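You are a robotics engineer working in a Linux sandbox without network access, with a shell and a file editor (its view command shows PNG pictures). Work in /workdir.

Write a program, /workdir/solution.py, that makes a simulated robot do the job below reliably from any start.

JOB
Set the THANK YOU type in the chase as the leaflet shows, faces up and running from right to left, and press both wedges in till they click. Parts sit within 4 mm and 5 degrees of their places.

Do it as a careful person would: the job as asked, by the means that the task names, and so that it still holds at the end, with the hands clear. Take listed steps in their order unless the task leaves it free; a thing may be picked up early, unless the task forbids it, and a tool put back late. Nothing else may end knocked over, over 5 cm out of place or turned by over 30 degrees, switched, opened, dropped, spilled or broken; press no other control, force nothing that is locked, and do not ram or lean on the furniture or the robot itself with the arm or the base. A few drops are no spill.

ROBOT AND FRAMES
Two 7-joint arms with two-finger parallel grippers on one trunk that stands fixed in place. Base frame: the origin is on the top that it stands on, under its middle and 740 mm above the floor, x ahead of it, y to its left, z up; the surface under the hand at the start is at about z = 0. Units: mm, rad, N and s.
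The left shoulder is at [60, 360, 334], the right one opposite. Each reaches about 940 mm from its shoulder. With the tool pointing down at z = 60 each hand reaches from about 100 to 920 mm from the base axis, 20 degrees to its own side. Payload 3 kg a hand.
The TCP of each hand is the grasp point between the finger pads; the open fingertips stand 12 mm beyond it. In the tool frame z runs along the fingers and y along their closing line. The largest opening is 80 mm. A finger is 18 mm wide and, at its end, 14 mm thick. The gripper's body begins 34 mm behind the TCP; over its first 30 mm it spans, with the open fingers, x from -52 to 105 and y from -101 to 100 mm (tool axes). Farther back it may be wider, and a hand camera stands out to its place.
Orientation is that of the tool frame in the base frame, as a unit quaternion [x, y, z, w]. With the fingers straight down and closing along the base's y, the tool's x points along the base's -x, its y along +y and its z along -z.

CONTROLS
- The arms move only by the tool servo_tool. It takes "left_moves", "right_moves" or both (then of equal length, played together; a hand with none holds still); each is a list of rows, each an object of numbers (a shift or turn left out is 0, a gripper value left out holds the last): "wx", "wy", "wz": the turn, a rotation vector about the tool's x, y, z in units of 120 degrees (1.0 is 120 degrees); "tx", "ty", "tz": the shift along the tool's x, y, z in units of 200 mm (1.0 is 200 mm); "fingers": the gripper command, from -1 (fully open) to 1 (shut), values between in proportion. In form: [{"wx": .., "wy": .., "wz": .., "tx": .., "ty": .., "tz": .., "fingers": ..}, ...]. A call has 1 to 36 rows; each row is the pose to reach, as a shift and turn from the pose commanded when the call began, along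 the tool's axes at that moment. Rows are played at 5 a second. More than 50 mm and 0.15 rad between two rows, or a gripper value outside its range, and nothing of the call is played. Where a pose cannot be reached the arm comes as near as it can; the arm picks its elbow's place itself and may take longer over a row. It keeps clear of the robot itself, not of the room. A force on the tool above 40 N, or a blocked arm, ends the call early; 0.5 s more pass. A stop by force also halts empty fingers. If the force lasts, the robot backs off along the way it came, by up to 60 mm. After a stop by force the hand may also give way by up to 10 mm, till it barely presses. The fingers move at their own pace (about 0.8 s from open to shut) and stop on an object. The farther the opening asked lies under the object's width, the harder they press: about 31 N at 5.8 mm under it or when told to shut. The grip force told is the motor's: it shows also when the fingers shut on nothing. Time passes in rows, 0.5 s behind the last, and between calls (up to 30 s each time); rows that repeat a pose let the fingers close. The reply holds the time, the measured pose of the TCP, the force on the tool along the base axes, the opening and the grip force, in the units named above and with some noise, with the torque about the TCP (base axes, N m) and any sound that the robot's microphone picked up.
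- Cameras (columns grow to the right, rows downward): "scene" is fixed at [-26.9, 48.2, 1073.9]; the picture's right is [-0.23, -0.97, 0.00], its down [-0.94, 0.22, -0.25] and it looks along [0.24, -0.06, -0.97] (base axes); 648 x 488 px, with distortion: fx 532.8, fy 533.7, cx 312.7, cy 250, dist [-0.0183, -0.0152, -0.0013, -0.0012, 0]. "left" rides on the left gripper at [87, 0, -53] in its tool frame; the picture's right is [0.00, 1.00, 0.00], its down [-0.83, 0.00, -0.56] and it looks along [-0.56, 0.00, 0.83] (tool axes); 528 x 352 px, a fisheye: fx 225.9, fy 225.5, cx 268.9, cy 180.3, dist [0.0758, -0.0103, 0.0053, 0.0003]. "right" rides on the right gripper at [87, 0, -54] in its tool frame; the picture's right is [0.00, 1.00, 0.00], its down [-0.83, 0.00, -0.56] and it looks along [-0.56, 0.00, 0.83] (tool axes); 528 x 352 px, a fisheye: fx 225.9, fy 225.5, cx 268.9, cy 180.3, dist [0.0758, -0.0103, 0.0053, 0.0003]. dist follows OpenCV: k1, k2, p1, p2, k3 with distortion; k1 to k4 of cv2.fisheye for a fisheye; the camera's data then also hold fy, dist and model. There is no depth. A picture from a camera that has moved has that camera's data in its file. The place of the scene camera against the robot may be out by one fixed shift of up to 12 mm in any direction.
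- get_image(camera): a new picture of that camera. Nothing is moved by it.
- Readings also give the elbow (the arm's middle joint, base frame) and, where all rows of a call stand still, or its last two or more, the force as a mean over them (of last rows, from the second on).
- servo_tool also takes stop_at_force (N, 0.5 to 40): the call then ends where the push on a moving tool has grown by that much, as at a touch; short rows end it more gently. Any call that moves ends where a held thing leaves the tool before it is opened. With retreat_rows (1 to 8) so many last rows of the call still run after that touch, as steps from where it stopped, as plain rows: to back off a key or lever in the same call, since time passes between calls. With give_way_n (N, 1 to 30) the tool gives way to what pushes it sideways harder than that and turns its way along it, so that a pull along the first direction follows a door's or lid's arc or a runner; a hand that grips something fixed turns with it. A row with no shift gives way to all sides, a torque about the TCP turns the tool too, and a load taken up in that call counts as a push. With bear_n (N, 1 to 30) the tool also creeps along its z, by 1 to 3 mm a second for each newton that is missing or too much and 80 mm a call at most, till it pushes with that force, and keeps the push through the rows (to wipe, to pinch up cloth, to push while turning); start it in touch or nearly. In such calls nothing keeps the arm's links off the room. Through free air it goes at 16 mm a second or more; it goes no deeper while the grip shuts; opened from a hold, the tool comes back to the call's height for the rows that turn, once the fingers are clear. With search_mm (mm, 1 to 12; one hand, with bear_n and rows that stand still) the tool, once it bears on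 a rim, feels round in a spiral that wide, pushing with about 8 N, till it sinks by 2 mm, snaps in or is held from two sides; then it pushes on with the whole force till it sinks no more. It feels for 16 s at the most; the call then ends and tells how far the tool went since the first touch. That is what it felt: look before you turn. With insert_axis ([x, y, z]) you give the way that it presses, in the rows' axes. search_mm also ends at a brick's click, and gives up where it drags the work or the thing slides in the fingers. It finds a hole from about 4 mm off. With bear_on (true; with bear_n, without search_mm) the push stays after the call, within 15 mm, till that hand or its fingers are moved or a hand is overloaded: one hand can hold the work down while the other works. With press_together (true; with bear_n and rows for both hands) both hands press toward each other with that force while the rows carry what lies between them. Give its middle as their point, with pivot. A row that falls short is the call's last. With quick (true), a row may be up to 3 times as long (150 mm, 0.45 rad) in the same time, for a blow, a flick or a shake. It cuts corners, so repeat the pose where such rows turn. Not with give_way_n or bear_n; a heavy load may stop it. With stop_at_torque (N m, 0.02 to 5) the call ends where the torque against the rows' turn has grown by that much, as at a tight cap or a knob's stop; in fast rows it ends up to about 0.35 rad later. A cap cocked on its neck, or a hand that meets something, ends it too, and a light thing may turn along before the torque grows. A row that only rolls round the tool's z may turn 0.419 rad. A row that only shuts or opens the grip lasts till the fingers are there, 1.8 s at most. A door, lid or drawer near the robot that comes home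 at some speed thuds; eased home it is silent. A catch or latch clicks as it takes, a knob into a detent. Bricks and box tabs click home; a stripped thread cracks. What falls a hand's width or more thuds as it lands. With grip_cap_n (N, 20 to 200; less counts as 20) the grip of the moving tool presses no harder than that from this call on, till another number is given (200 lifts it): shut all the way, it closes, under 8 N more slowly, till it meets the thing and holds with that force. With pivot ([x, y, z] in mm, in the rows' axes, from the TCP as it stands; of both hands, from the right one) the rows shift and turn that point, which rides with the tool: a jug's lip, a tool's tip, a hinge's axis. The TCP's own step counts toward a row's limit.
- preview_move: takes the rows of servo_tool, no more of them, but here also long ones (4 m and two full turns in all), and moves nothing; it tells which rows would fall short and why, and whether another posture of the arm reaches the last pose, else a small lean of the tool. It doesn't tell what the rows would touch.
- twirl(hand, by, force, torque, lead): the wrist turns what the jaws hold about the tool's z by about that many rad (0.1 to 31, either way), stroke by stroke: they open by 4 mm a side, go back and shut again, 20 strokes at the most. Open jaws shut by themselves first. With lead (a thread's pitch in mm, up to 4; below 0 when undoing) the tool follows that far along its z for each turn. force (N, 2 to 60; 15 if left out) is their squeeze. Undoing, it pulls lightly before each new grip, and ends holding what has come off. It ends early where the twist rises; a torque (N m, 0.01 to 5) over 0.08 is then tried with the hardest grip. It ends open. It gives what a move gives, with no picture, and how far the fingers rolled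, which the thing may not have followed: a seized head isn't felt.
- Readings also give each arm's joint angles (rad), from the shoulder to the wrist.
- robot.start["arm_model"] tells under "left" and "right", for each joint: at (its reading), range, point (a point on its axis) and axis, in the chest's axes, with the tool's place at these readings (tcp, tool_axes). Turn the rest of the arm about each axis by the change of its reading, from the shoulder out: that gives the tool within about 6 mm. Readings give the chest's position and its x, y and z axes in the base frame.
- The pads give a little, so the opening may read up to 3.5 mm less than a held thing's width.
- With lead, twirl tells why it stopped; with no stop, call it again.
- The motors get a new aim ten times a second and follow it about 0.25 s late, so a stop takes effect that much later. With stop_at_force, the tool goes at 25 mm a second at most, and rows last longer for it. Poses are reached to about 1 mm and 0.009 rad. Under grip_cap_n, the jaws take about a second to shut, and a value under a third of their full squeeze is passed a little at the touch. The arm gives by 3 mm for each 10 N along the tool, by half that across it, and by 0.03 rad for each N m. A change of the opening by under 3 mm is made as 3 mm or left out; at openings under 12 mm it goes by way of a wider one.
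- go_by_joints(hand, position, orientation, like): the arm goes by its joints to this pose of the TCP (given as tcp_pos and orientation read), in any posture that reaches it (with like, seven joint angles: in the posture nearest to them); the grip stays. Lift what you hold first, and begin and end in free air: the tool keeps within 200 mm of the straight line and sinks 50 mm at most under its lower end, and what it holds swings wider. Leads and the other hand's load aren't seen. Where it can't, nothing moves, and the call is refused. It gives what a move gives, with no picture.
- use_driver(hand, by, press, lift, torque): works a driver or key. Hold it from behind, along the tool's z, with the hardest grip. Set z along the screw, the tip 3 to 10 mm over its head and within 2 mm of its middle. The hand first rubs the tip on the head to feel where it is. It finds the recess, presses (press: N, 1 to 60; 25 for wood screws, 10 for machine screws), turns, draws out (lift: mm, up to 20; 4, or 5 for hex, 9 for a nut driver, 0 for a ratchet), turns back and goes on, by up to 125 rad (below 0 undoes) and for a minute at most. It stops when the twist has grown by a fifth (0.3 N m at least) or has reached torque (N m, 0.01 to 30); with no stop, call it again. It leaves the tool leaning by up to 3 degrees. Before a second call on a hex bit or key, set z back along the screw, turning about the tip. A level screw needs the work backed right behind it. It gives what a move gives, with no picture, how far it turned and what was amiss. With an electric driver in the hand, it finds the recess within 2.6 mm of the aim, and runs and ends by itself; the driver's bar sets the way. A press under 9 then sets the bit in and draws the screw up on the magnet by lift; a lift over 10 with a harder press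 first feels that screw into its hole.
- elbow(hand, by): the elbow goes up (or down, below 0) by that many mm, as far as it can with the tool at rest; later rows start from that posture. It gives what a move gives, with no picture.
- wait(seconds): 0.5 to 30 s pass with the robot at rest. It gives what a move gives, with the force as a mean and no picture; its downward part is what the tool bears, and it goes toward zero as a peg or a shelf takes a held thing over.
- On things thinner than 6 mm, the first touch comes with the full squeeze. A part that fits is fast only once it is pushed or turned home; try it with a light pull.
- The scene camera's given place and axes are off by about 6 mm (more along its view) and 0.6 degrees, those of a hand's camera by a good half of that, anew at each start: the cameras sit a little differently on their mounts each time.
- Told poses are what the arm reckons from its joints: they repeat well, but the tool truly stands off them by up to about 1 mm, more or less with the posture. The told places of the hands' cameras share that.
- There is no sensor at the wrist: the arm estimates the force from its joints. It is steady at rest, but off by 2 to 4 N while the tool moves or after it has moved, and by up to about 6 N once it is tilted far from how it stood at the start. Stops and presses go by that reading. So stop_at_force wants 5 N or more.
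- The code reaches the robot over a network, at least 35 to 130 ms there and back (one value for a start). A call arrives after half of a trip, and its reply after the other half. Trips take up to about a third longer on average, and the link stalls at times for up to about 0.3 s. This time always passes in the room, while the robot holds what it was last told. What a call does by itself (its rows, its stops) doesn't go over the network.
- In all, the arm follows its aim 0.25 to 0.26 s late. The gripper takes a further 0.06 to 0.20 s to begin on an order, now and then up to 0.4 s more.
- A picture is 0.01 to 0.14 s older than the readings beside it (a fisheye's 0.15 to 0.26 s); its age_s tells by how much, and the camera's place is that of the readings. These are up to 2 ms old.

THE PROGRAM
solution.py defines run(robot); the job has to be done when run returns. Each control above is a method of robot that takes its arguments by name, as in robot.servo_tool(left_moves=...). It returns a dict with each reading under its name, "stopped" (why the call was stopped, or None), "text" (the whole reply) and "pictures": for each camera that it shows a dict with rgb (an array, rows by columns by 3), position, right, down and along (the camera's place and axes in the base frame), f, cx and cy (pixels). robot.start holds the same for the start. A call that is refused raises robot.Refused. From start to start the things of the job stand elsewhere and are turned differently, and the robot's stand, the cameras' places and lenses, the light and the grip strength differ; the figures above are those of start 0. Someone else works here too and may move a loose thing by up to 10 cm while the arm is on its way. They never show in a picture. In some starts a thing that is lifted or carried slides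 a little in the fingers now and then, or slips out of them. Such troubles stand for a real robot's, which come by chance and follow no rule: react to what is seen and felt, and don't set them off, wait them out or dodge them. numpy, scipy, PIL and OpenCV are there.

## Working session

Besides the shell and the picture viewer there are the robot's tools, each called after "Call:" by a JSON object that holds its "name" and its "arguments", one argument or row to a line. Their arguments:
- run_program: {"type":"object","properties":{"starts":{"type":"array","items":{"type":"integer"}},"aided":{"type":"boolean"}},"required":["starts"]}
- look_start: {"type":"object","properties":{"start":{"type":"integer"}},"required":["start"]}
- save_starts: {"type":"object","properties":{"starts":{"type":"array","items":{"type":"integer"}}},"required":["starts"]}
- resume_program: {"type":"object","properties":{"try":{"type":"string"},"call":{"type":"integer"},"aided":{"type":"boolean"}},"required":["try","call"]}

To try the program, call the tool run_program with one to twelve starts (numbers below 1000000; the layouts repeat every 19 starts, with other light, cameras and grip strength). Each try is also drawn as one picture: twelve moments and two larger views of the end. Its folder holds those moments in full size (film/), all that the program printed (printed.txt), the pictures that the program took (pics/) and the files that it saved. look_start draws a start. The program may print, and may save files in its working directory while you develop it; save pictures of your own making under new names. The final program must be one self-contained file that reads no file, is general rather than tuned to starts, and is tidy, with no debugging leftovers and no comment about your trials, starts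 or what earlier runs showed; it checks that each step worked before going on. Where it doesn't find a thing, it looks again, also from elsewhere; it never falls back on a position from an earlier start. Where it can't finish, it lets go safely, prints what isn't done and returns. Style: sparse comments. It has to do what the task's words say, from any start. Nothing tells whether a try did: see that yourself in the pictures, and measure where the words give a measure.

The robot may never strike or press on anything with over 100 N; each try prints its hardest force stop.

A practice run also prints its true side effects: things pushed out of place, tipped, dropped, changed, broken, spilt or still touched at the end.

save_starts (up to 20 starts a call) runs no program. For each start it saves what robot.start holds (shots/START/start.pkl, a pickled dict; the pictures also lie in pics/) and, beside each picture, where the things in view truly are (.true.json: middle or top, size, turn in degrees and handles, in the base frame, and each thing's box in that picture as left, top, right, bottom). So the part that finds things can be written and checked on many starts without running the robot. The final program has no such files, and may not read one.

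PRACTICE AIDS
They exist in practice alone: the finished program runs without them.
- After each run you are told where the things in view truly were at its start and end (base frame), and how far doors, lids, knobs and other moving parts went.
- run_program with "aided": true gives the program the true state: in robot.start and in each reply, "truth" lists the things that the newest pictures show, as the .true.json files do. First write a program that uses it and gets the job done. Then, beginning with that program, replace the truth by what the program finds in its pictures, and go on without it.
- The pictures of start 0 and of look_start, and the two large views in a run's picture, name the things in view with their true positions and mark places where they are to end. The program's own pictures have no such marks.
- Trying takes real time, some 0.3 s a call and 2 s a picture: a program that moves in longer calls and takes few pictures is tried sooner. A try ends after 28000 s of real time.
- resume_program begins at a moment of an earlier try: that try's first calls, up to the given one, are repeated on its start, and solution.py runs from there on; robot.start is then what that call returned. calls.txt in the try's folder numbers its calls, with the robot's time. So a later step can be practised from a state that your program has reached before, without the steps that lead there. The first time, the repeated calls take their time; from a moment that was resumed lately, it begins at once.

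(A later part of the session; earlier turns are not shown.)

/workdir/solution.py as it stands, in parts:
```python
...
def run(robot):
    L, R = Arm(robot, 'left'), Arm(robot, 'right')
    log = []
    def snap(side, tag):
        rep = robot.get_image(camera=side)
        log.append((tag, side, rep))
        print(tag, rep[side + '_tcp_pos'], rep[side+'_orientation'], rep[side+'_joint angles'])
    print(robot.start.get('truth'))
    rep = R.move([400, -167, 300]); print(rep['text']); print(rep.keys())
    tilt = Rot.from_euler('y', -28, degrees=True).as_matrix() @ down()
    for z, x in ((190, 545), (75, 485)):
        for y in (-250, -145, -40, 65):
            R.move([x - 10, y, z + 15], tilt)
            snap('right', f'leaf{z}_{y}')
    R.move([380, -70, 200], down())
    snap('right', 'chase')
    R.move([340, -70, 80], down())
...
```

Call:
{"name": "run_program", "arguments": {
  "starts": [0],
  "aided": true
}}

```text
start 0: the program crashed; ended at 3 s after 3 calls; force stops 0; side effects: none; picture: runs/003_start0/film.png
truly, at the start (base frame, mm): letter t block middle [369.0, 238.0, 20.0], turned -92.0 degrees; letter h block middle [290.0, 108.0, 20.0], turned -92.0 degrees; letter a block middle [468.0, 343.0, 18.0], turned -20.0 degrees; letter n block middle [443.0, 170.0, 20.0], turned -92.0 degrees; letter k block middle [295.0, 306.0, 20.0], turned -92.0 degrees; spacer bar middle [359.0, -284.0, 16.0], turned 18.0 degrees; heart ornament middle [368.0, 172.0, 20.0], turned -92.0 degrees; letter y block middle [478.0, 260.0, 20.0], turned -17.0 degrees; letter o block middle [473.0, 96.0, 20.0], turned 30.0 degrees; letter u block middle [191.0, 258.0, 12.0], turned -37.0 degrees; flower ornament middle [174.0, 134.0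, 12.0], turned 60.0 degrees; spacer bar middle [253.0, -394.0, 16.0], turned -94.0 degrees; locking wedge middle [296.0, -363.0, 16.0], turned 15.0 degrees; locking wedge middle [308.0, -399.0, 16.0], turned -163.0 degrees; type leaflet middle [611.0, -92.0, 133.0], turned -89.0 degrees; type chase middle [340.0, -70.0, 10.0], turned -90.0 degrees
truly, at the end (base frame, mm): letter t block middle [369.0, 238.0, 20.0], turned -92.0 degrees; letter h block middle [290.0, 108.0, 20.0], turned -92.0 degrees; letter a block middle [468.0, 343.0, 18.0], turned -20.0 degrees; letter n block middle [443.0, 170.0, 20.0], turned -92.0 degrees; letter k block middle [295.0, 306.0, 20.0], turned -92.0 degrees; spacer bar middle [359.0, -284.0, 16.0], turned 18.0 degrees; heart ornament middle [368.0, 172.0, 20.0], turned -92.0 degrees; letter y block middle [478.0, 260.0, 20.0], turned -17.0 degrees; letter o block middle [473.0, 96.0, 20.0], turned 30.0 degrees; letter u block middle [191.0, 258.0, 12.0], turned -37.0 degrees; flower ornament middle [174.0, 134.0, 12.0], turned 60.0 degrees; spacer bar middle [253.0, -394.0, 16.0], turned -94.0 degrees; locking wedge middle [296.0, -363.0, 16.0], turned 15.0 degrees; locking wedge middle [308.0, -399.0, 16.0], turned -163.0 degrees; type leaflet middle [611.0, -92.0, 133.0], turned -89.0 degrees; furniture board middle [343.0, -362.0, 4.0], turned -87.0 degrees
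ot_top_z': [0.0, 23.0]}, {'name': 'spacer bar', 'centre': [253.0, -394.0, 16.0], 'size': [155.0, 18.0, 15.0], 'yaw': -94.0, 'tilt': 0, 'foot_top_z': [8.0, 23.0]}, {'name': 'locking wedge', 'centre': [296.0, -363.0, 16.0], 'size': [30.0, 16.0, 34.0], 'yaw': 15.0, 'tilt': 90, 'foot_top_z': [8.0, 24.0]}, {'name': 'locking wedge', 'centre': [308.0, -399.0, 16.0], 'size': [30.0, 16.0, 34.0], 'yaw': -163.0, 'tilt': 90, 'foot_top_z': [8.0, 24.0]}, {'name': 'type leaflet', 'centre': [611.0, -92.0, 133.0], 'size': [420.0, 193.0, 265.0], 'yaw': -89.0, 'tilt': 0, 'foot_top_z': [0.0, 265.0]}, {'name': 'type chase', 'centre': [340.0, -70.0, 10.0], 'size': [185.0, 162.0, 19.0], 'yaw': -90.0, 'tilt': 0, 'foot_top_z': [0.0, 19.0]}]
time: 1.6
left_tcp_pos: [533.1, 308.3, 330.5]
left_orientation: [0.0, 1.0, -0.001, -0.001]
left_wrist_force: [0.0, -0.2, -0.1]
left_torque: [0.04, 0.0, 0.05]
left_gripper_width: 80.0
left_grasp_force: 0.1
left_joint angles: [0.051, -0.209, 0.056, 2.309, 0.016, 1.044, 0.096]
left_elbow: [75.1, 355.1, 660.1]
right_tcp_pos: [399.5, -167.1, 299.8]
right_orientation: [0.0, 1.0, 0.0, 0.003]
right_wrist_force: [1.3, 0.6, 0.7]
right_torque: [-0.1, 0.06, -0.05]
right_gripper_width: 80.0
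right_grasp_force: 0.1
right_joint angles: [0.351, -0.454, 0.162, 2.616, 0.084, 0.97, 0.449]
right_elbow: [-6.1, -369.9, 654.0]
right joints allow a turn about the tool's z of: [2.269, -5.061]
chest position: [0.1, 0.1, 333.9]
chest axes: [[1.0, 0.0, 0.0], [0.0, 1.0, 0.0], [0.0, 0.0, 1.0]]
dict_keys(['stopped', 'text', 'time', 'left_tcp_pos', 'left_orientation', 'left_wrist_force', 'left_torque', 'left_gripper_width', 'left_grasp_force', 'left_joint angles', 'left_elbow', 'right_tcp_pos', 'right_orientation', 'right_wrist_force', 'right_torque', 'right_gripper_width', 'right_grasp_force', 'right_joint angles', 'right_elbow', "right joints allow a turn about the tool's z of", 'chest position', 'chest axes', 'truth', 'pictures'])
Traceback (most recent call last):
  File "solution.py", line 45, in run
    snap('right', f'leaf{z}_{y}')
    ~~~~^^^^^^^^^^^^^^^^^^^^^^^^^
  File "solution.py", line 38, in snap
    print(tag, rep[side + '_tcp_pos'], rep[side+'_orientation'], rep[side+'_joint angles'])
               ~~~^^^^^^^^^^^^^^^^^^^
KeyError: 'right_tcp_pos'
```

```bash
cd /workdir && python3 - <<'E'
s=open('solution.py').read()
s=s.replace("print(tag, rep[side + '_tcp_pos'], rep[side+'_orientation'], rep[side+'_joint angles'])","a = L if side=='left' else R; print(tag, a.p, a.rep[side+'_joint angles'], a.rep['stopped'], rep.keys(), rep['text'])")
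s=s.replace("print(robot.start.get('truth'))","pass").replace("print(rep['text']); print(rep.keys())","print(rep['pictures'].keys())")
open('solution.py','w').write(s)
E
```

```text
(no output)
```

Call:
{"name": "run_program", "arguments": {
  "starts": [0],
  "aided": true
}}

```text
start 0: the program ran to its end; ended at 33 s after 38 calls; force stops 0; side effects: none; picture: runs/004_start0/film.png
truly, at the start (base frame, mm): letter t block middle [369.0, 238.0, 20.0], turned -92.0 degrees; letter h block middle [290.0, 108.0, 20.0], turned -92.0 degrees; letter a block middle [468.0, 343.0, 18.0], turned -20.0 degrees; letter n block middle [443.0, 170.0, 20.0], turned -92.0 degrees; letter k block middle [295.0, 306.0, 20.0], turned -92.0 degrees; spacer bar middle [359.0, -284.0, 16.0], turned 18.0 degrees; heart ornament middle [368.0, 172.0, 20.0], turned -92.0 degrees; letter y block middle [478.0, 260.0, 20.0], turned -17.0 degrees; letter o block middle [473.0, 96.0, 20.0], turned 30.0 degrees; letter u block middle [191.0, 258.0, 12.0], turned -37.0 degrees; flower ornament middle [174.0, 134.0, 12.0], turned 60.0 degrees; spacer bar middle [253.0, -394.0, 16.0], turned -94.0 degrees; locking wedge middle [296.0, -363.0, 16.0], turned 15.0 degrees; locking wedge middle [308.0, -399.0, 16.0], turned -163.0 degrees; type leaflet middle [611.0, -92.0, 133.0], turned -89.0 degrees; type chase middle [340.0, -70.0, 10.0], turned -90.0 degrees
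truly, at the end (base frame, mm): letter t block middle [369.0, 238.0, 20.0], turned -92.0 degrees; letter h block middle [290.0, 108.0, 20.0], turned -92.0 degrees; letter a block middle [468.0, 343.0, 18.0], turned -20.0 degrees; letter n block middle [443.0, 170.0, 20.0], turned -92.0 degrees; letter k block middle [295.0, 306.0, 20.0], turned -92.0 degrees; spacer bar middle [359.0, -284.0, 16.0], turned 18.0 degrees; heart ornament middle [368.0, 172.0, 20.0], turned -92.0 degrees; letter y block middle [478.0, 260.0, 20.0], turned -17.0 degrees; letter o block middle [473.0, 96.0, 20.0], turned 30.0 degrees; letter u block middle [191.0, 258.0, 12.0], turned -37.0 degrees; flower ornament middle [174.0, 134.0, 12.0], turned 60.0 degrees; spacer bar middle [253.0, -394.0, 16.0], turned -94.0 degrees; locking wedge middle [296.0, -363.0, 16.0], turned 15.0 degrees; locking wedge middle [308.0, -399.0, 16.0], turned -163.0 degrees; type board middle [368.0, 204.0, 4.0], turned -92.0 degrees; furniture board middle [343.0, -362.0, 4.0], turned -87.0 degrees
None dict_keys(['stopped', 'text', 'taken', 'truth', 'pictures']) taken
leaf190_-40 [534.  -39.9 205.1] [0.098, 0.178, 0.485, 2.318, -0.967, 0.403, 1.412] None dict_keys(['stopped', 'text', 'taken', 'truth', 'pictures']) taken
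leaf190_65 [535.8  64.8 204.6] [0.229, 0.379, 0.557, 2.053, -1.007, 0.618, 1.525] None dict_keys(['stopped', 'text', 'taken', 'truth', 'pictures']) taken
leaf75_-250 [ 476.2 -250.5   89.9] [-0.791, 0.339, 0.88, 2.574, -2.131, 0.298, 2.077] None dict_keys(['stopped', 'text', 'taken', 'truth', 'pictures']) taken
leaf75_-145 [ 475.  -144.5   89.9] [-0.611, 0.463, 0.988, 2.513, -1.869, 0.513, 2.007] None dict_keys(['stopped', 'text', 'taken', 'truth', 'pictures']) taken
leaf75_-40 [475.5 -41.5  90.5] [-0.374, 0.618, 1.005, 2.356, -1.726, 0.702, 1.991] None dict_keys(['stopped', 'text', 'taken', 'truth', 'pictures']) taken
leaf75_65 [474.   65.1  90.1] [-0.105, 0.789, 0.988, 2.119, -1.632, 0.883, 1.967] None dict_keys(['stopped', 'text', 'taken', 'truth', 'pictures']) taken
chase [381.2 -69.3 199.5] [-1.0, 0.728, 1.716, 2.527, -0.911, 0.984, 1.384] None dict_keys(['stopped', 'text', 'taken', 'truth', 'pictures']) taken
chase [339.5 -69.6  80.4] [-0.648, 0.677, 1.25, 2.601, -1.197, 0.691, 1.618] None dict_keys(['stopped', 'text', 'taken', 'truth', 'pictures']) taken
chase [299.9 -70.3  59.5] [-0.555, 0.66, 1.175, 2.658, -1.295, 0.627, 1.763] None dict_keys(['stopped', 'text', 'taken', 'truth', 'pictures']) taken
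chase [300.  -69.7  60.6] [1.548, 0.225, -0.541, 2.754, 0.52, 0.222, 2.087] None dict_keys(['stopped', 'text', 'taken', 'truth', 'pictures']) taken
chase [292.  -69.4  60.5] [2.449, 0.85, -1.264, 2.66, 1.431, 0.806, 2.068] None dict_keys(['stopped', 'text', 'taken', 'truth', 'pictures']) taken
wedge [ 286.3 -244.8   92.1] [2.599, 1.138, -1.511, 3.033, 1.573, 1.133, 0.761] None dict_keys(['stopped', 'text', 'taken', 'truth', 'pictures']) taken
wedge [ 287.9 -249.8   90.8] [2.571, 1.133, -1.508, 3.032, 1.574, 1.133, 0.752] None dict_keys(['stopped', 'text', 'taken', 'truth', 'pictures']) taken
blocks [400.1 200.2 149.5] [0.195, -0.147, 0.26, 2.801, 0.08, 0.483, 0.384] None dict_keys(['stopped', 'text', 'taken', 'truth', 'pictures']) taken
blocks [399.8 199.9  70. ] [0.183, 0.147, 0.222, 2.784, -0.152, 0.216, 0.548] None dict_keys(['stopped', 'text', 'taken', 'truth', 'pictures']) taken
blocks [319.8 107.7  70.8] [0.426, 0.124, 0.298, 2.826, -0.192, 0.202, 0.909] None dict_keys(['stopped', 'text', 'taken', 'truth', 'pictures']) taken
```

View /workdir/runs/004_start0/film.png

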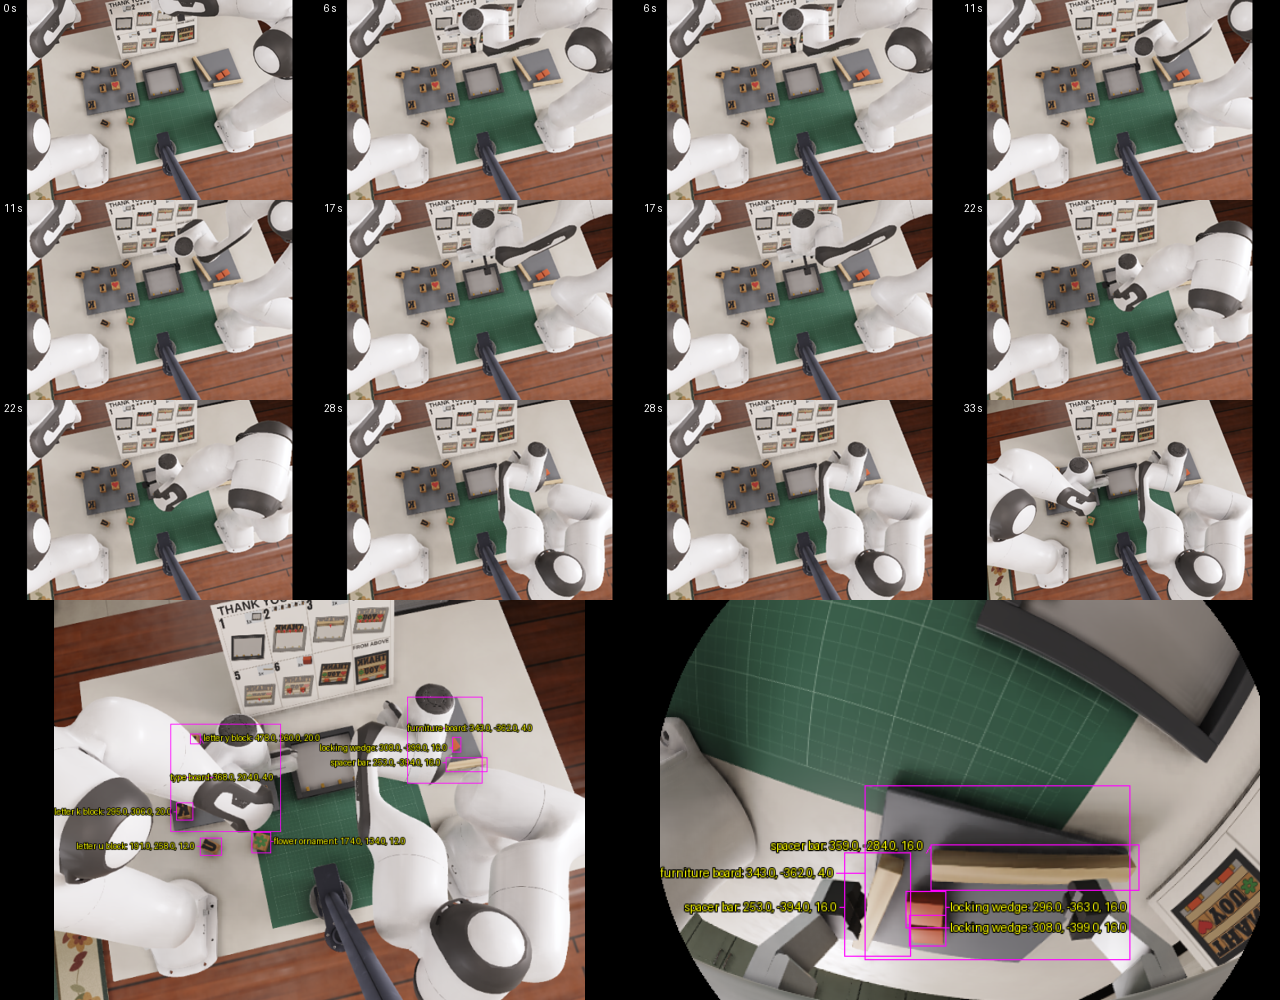

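```bash
cd /workdir; ls -R runs/004_start0; cat runs/004_start0/calls.txt | cut -c1-200 | head -20; cat runs/004_start0/printed.txt | head -8; cat > dev/mont.py <<'E'
import sys
from PIL import Image
def mont(files,out,cols=3,scale=1):
    ims=[Image.open(f).convert('RGB') if isinstance(f,str) else Image.fromarray(f) for f in files]
    ims=[i.resize((int(i.width*scale),int(i.height*scale)),Image.LANCZOS) for i in ims]
    w=max(i.width for i in ims);h=max(i.height for i in ims)
    m=Image.new('RGB',(w*cols,h*((len(ims)+cols-1)//cols)))
    for k,i in enumerate(ims): m.paste(i,((k%cols)*w,(k//cols)*h))
    m.save(out)
if __name__=='__main__':
    mont(sys.argv[4:],sys.argv[1],int(sys.argv[2]),float(sys.argv[3]))
E
```

```text
runs/004_start0:
calls.txt
film
film.png
log.pkl
pics
printed.txt
solution.py

runs/004_start0/film:
00_0s.png
01_6s.png
02_6s.png
03_11s.png
04_11s.png
05_17s.png
06_17s.png
07_22s.png
08_22s.png
09_28s.png
10_28s.png
11_33s.png

runs/004_start0/pics:
000_left.json
000_left.png
000_right.json
000_right.png
000_scene.json
000_scene.png
003_right.json
003_right.png
005_right.json
005_right.png
008_right.json
008_right.png
010_right.json
010_right.png
012_right.json
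012_right.png
015_right.json
015_right.png
017_right.json
017_right.png
019_right.json
019_right.png
022_right.json
022_right.png
024_right.json
024_right.png
026_right.json
026_right.png
029_right.json
029_right.png
031_right.json
031_right.png
034_right.json
034_right.png
037_right.json
037_right.png
039_left.json
039_left.png
041_left.json
041_left.png
043_left.json
043_left.png
1 1.6 s servo_tool
2 3.5 s servo_tool
3 3.5 s get_image
4 4.7 s servo_tool
5 4.7 s get_image
6 6.0 s servo_tool
7 6.1 s get_image
8 7.2 s servo_tool
9 7.3 s get_image
10 9.9 s servo_tool
11 10.0 s get_image
12 11.1 s servo_tool
13 11.2 s get_image
14 13.1 s servo_tool
15 13.2 s get_image
16 14.5 s servo_tool
17 14.5 s get_image
18 16.8 s servo_tool
19 16.9 s get_image
20 18.3 s servo_tool
dict_keys([])
leaf190_-250 [ 535.2 -250.   204.5] [-0.157, -0.044, 0.281, 2.658, -0.784, 0.061, 0.895] None dict_keys(['stopped', 'text', 'taken', 'truth', 'pictures']) taken
leaf190_-145 [ 534.9 -144.4  205.2] [-0.045, 0.038, 0.407, 2.51, -0.965, 0.227, 1.269] None dict_keys(['stopped', 'text', 'taken', 'truth', 'pictures']) taken
leaf190_-40 [534.  -39.9 205.1] [0.098, 0.178, 0.485, 2.318, -0.967, 0.403, 1.412] None dict_keys(['stopped', 'text', 'taken', 'truth', 'pictures']) taken
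leaf190_65 [535.8  64.8 204.6] [0.229, 0.379, 0.557, 2.053, -1.007, 0.618, 1.525] None dict_keys(['stopped', 'text', 'taken', 'truth', 'pictures']) taken
leaf75_-250 [ 476.2 -250.5   89.9] [-0.791, 0.339, 0.88, 2.574, -2.131, 0.298, 2.077] None dict_keys(['stopped', 'text', 'taken', 'truth', 'pictures']) taken
leaf75_-145 [ 475.  -144.5   89.9] [-0.611, 0.463, 0.988, 2.513, -1.869, 0.513, 2.007] None dict_keys(['stopped', 'text', 'taken', 'truth', 'pictures']) taken
leaf75_-40 [475.5 -41.5  90.5] [-0.374, 0.618, 1.005, 2.356, -1.726, 0.702, 1.991] None dict_keys(['stopped', 'text', 'taken', 'truth', 'pictures']) taken
```

```bash
cd /workdir; python3 - <<'E'
import sys; sys.path.insert(0,'dev')
from mont import mont
from PIL import Image
import numpy as np
d='runs/004_start0/pics/'
f=lambda n:np.array(Image.open(d+f'{n:03d}_right.png').convert('RGB'))[::-1,::-1].copy()
mont([f(n) for n in (10,8,5,3)],'pics/a.png',2,1.8)
mont([f(n) for n in (19,17,15,12)],'pics/b.png',2,1.8)
E
```

```text
(no output)
```

View /workdir/pics/a.png

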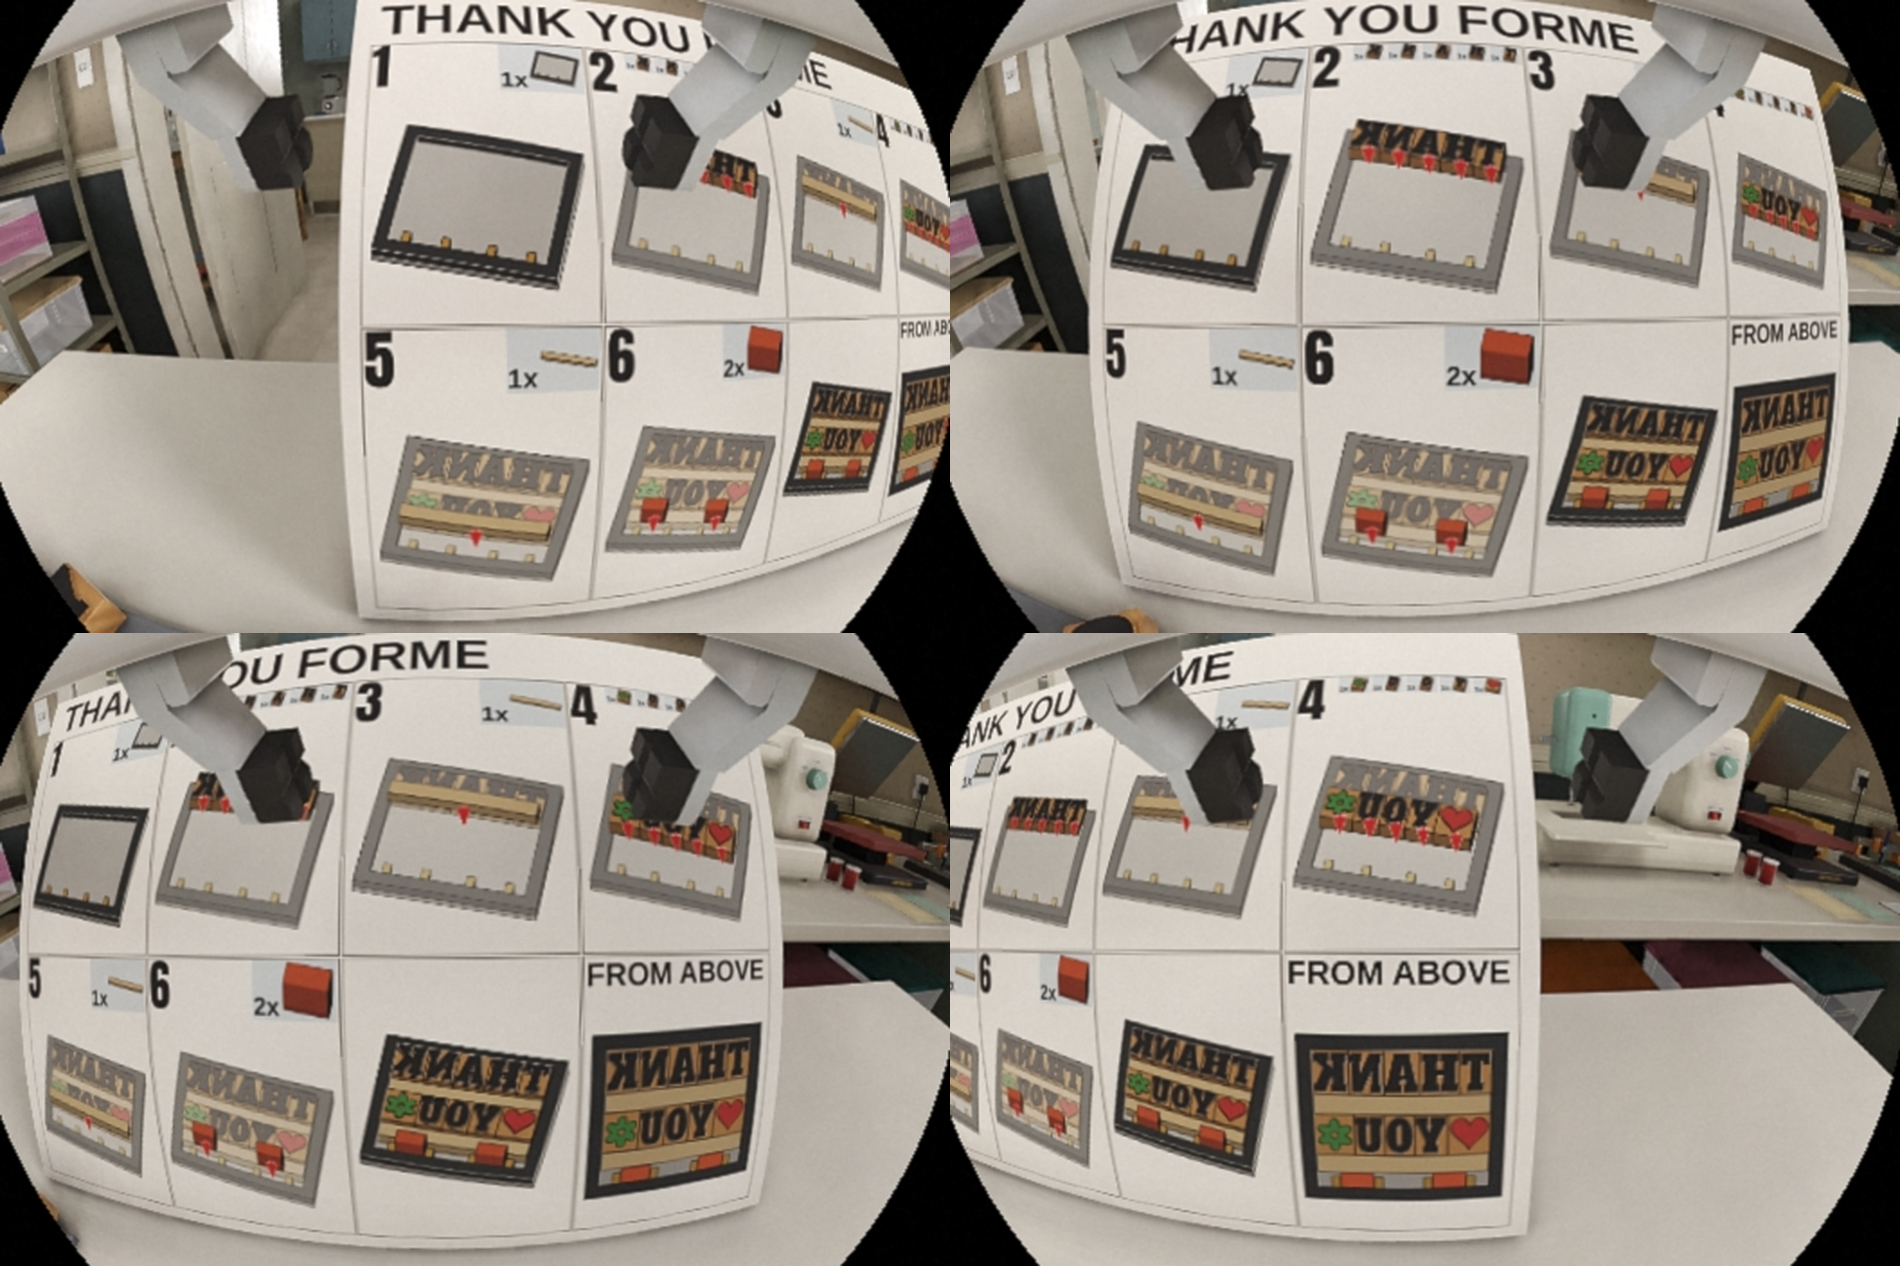

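View /workdir/pics/b.png

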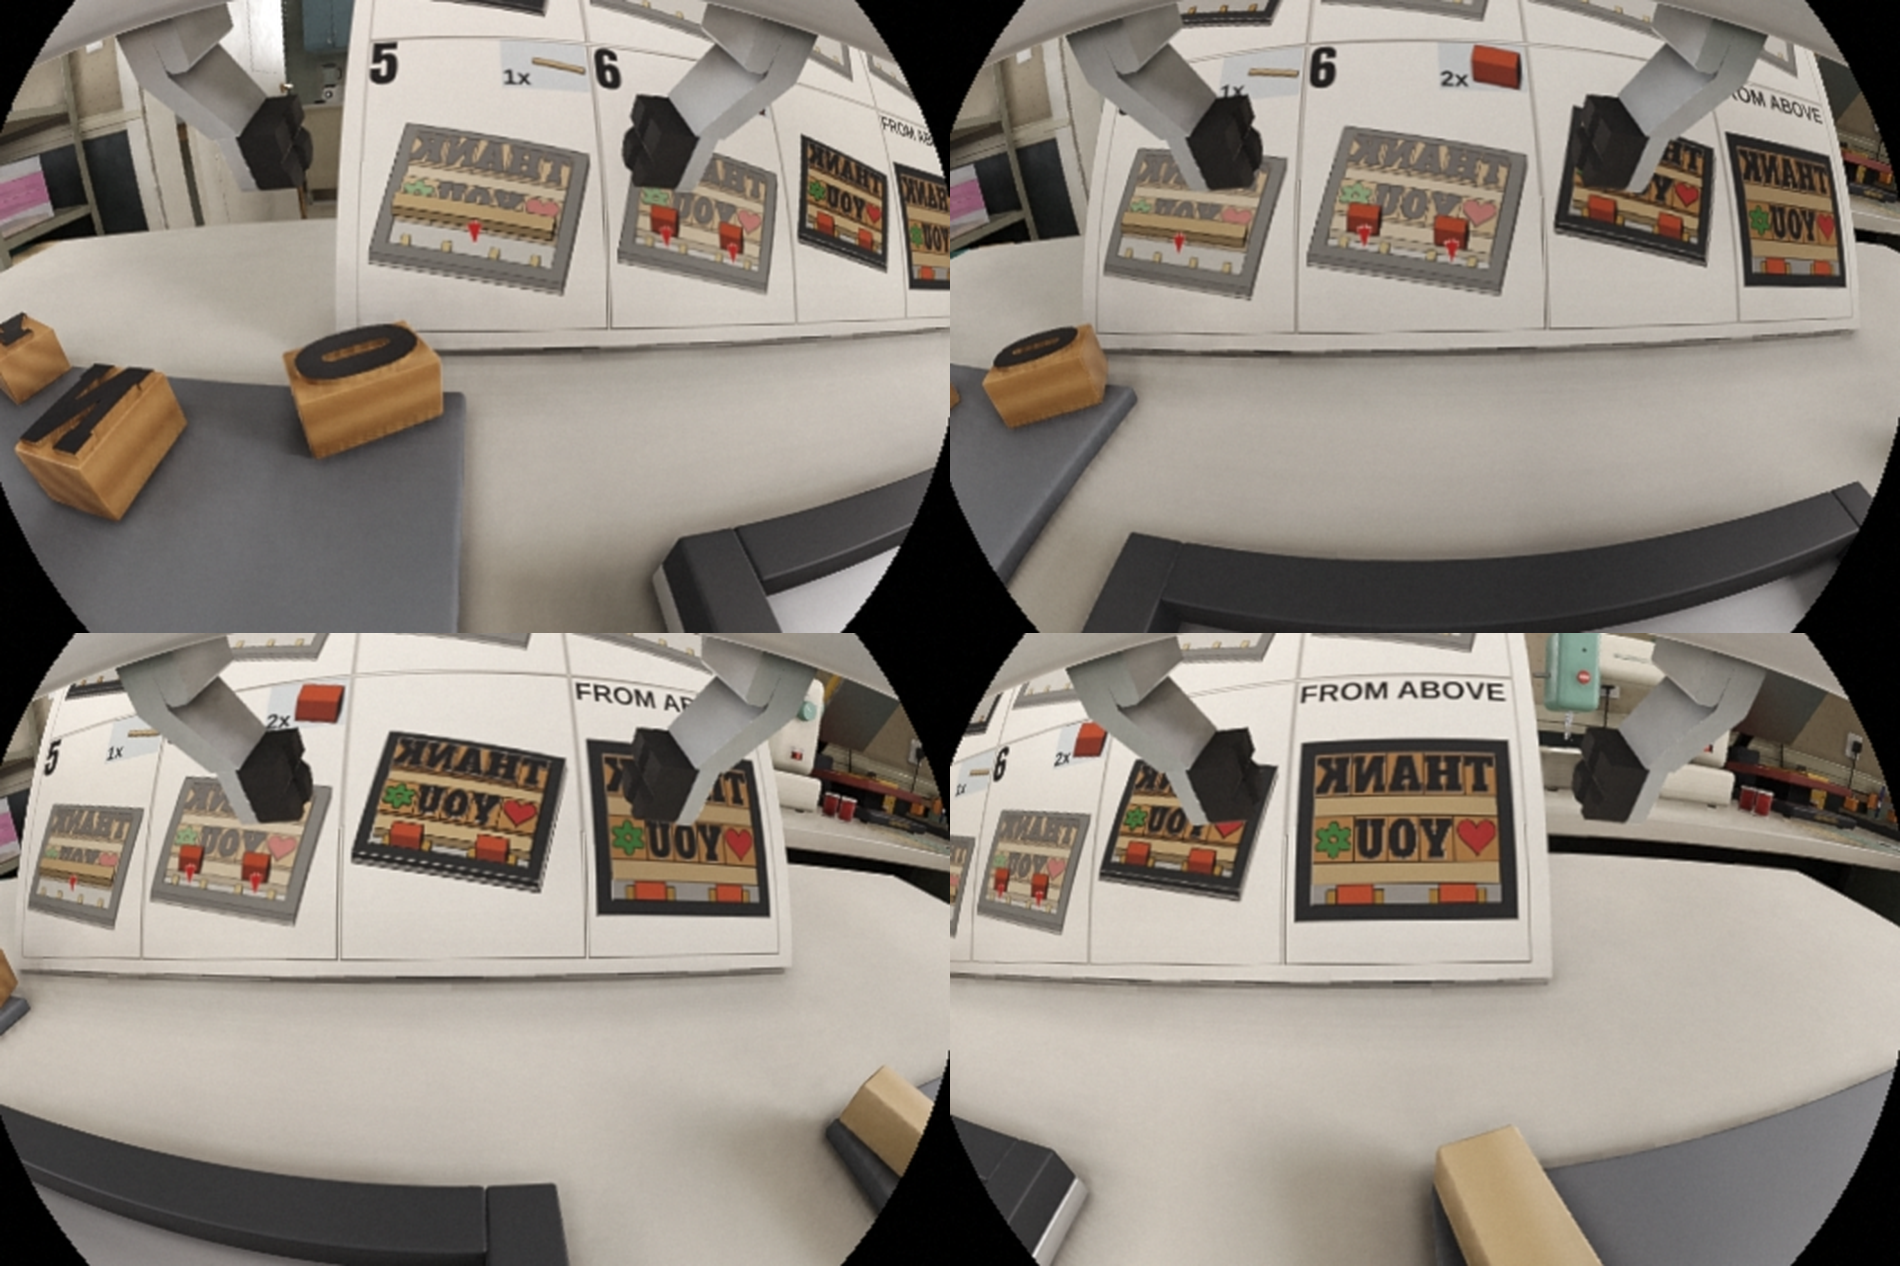

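```bash
cd /workdir; python3 - <<'E'
import sys; sys.path.insert(0,'dev')
from mont import mont
from PIL import Image
import numpy as np
d='runs/004_start0/pics/'
f=lambda n,s='right':np.array(Image.open(d+f'{n:03d}_{s}.png').convert('RGB'))[::-1,::-1].copy()
mont([f(n) for n in (22,26,29,31)],'pics/a.png',2,1.8)
mont([f(34),f(39,'left'),f(41,'left'),f(43,'left')],'pics/b.png',2,1.8)
E
```

```text
(no output)
```

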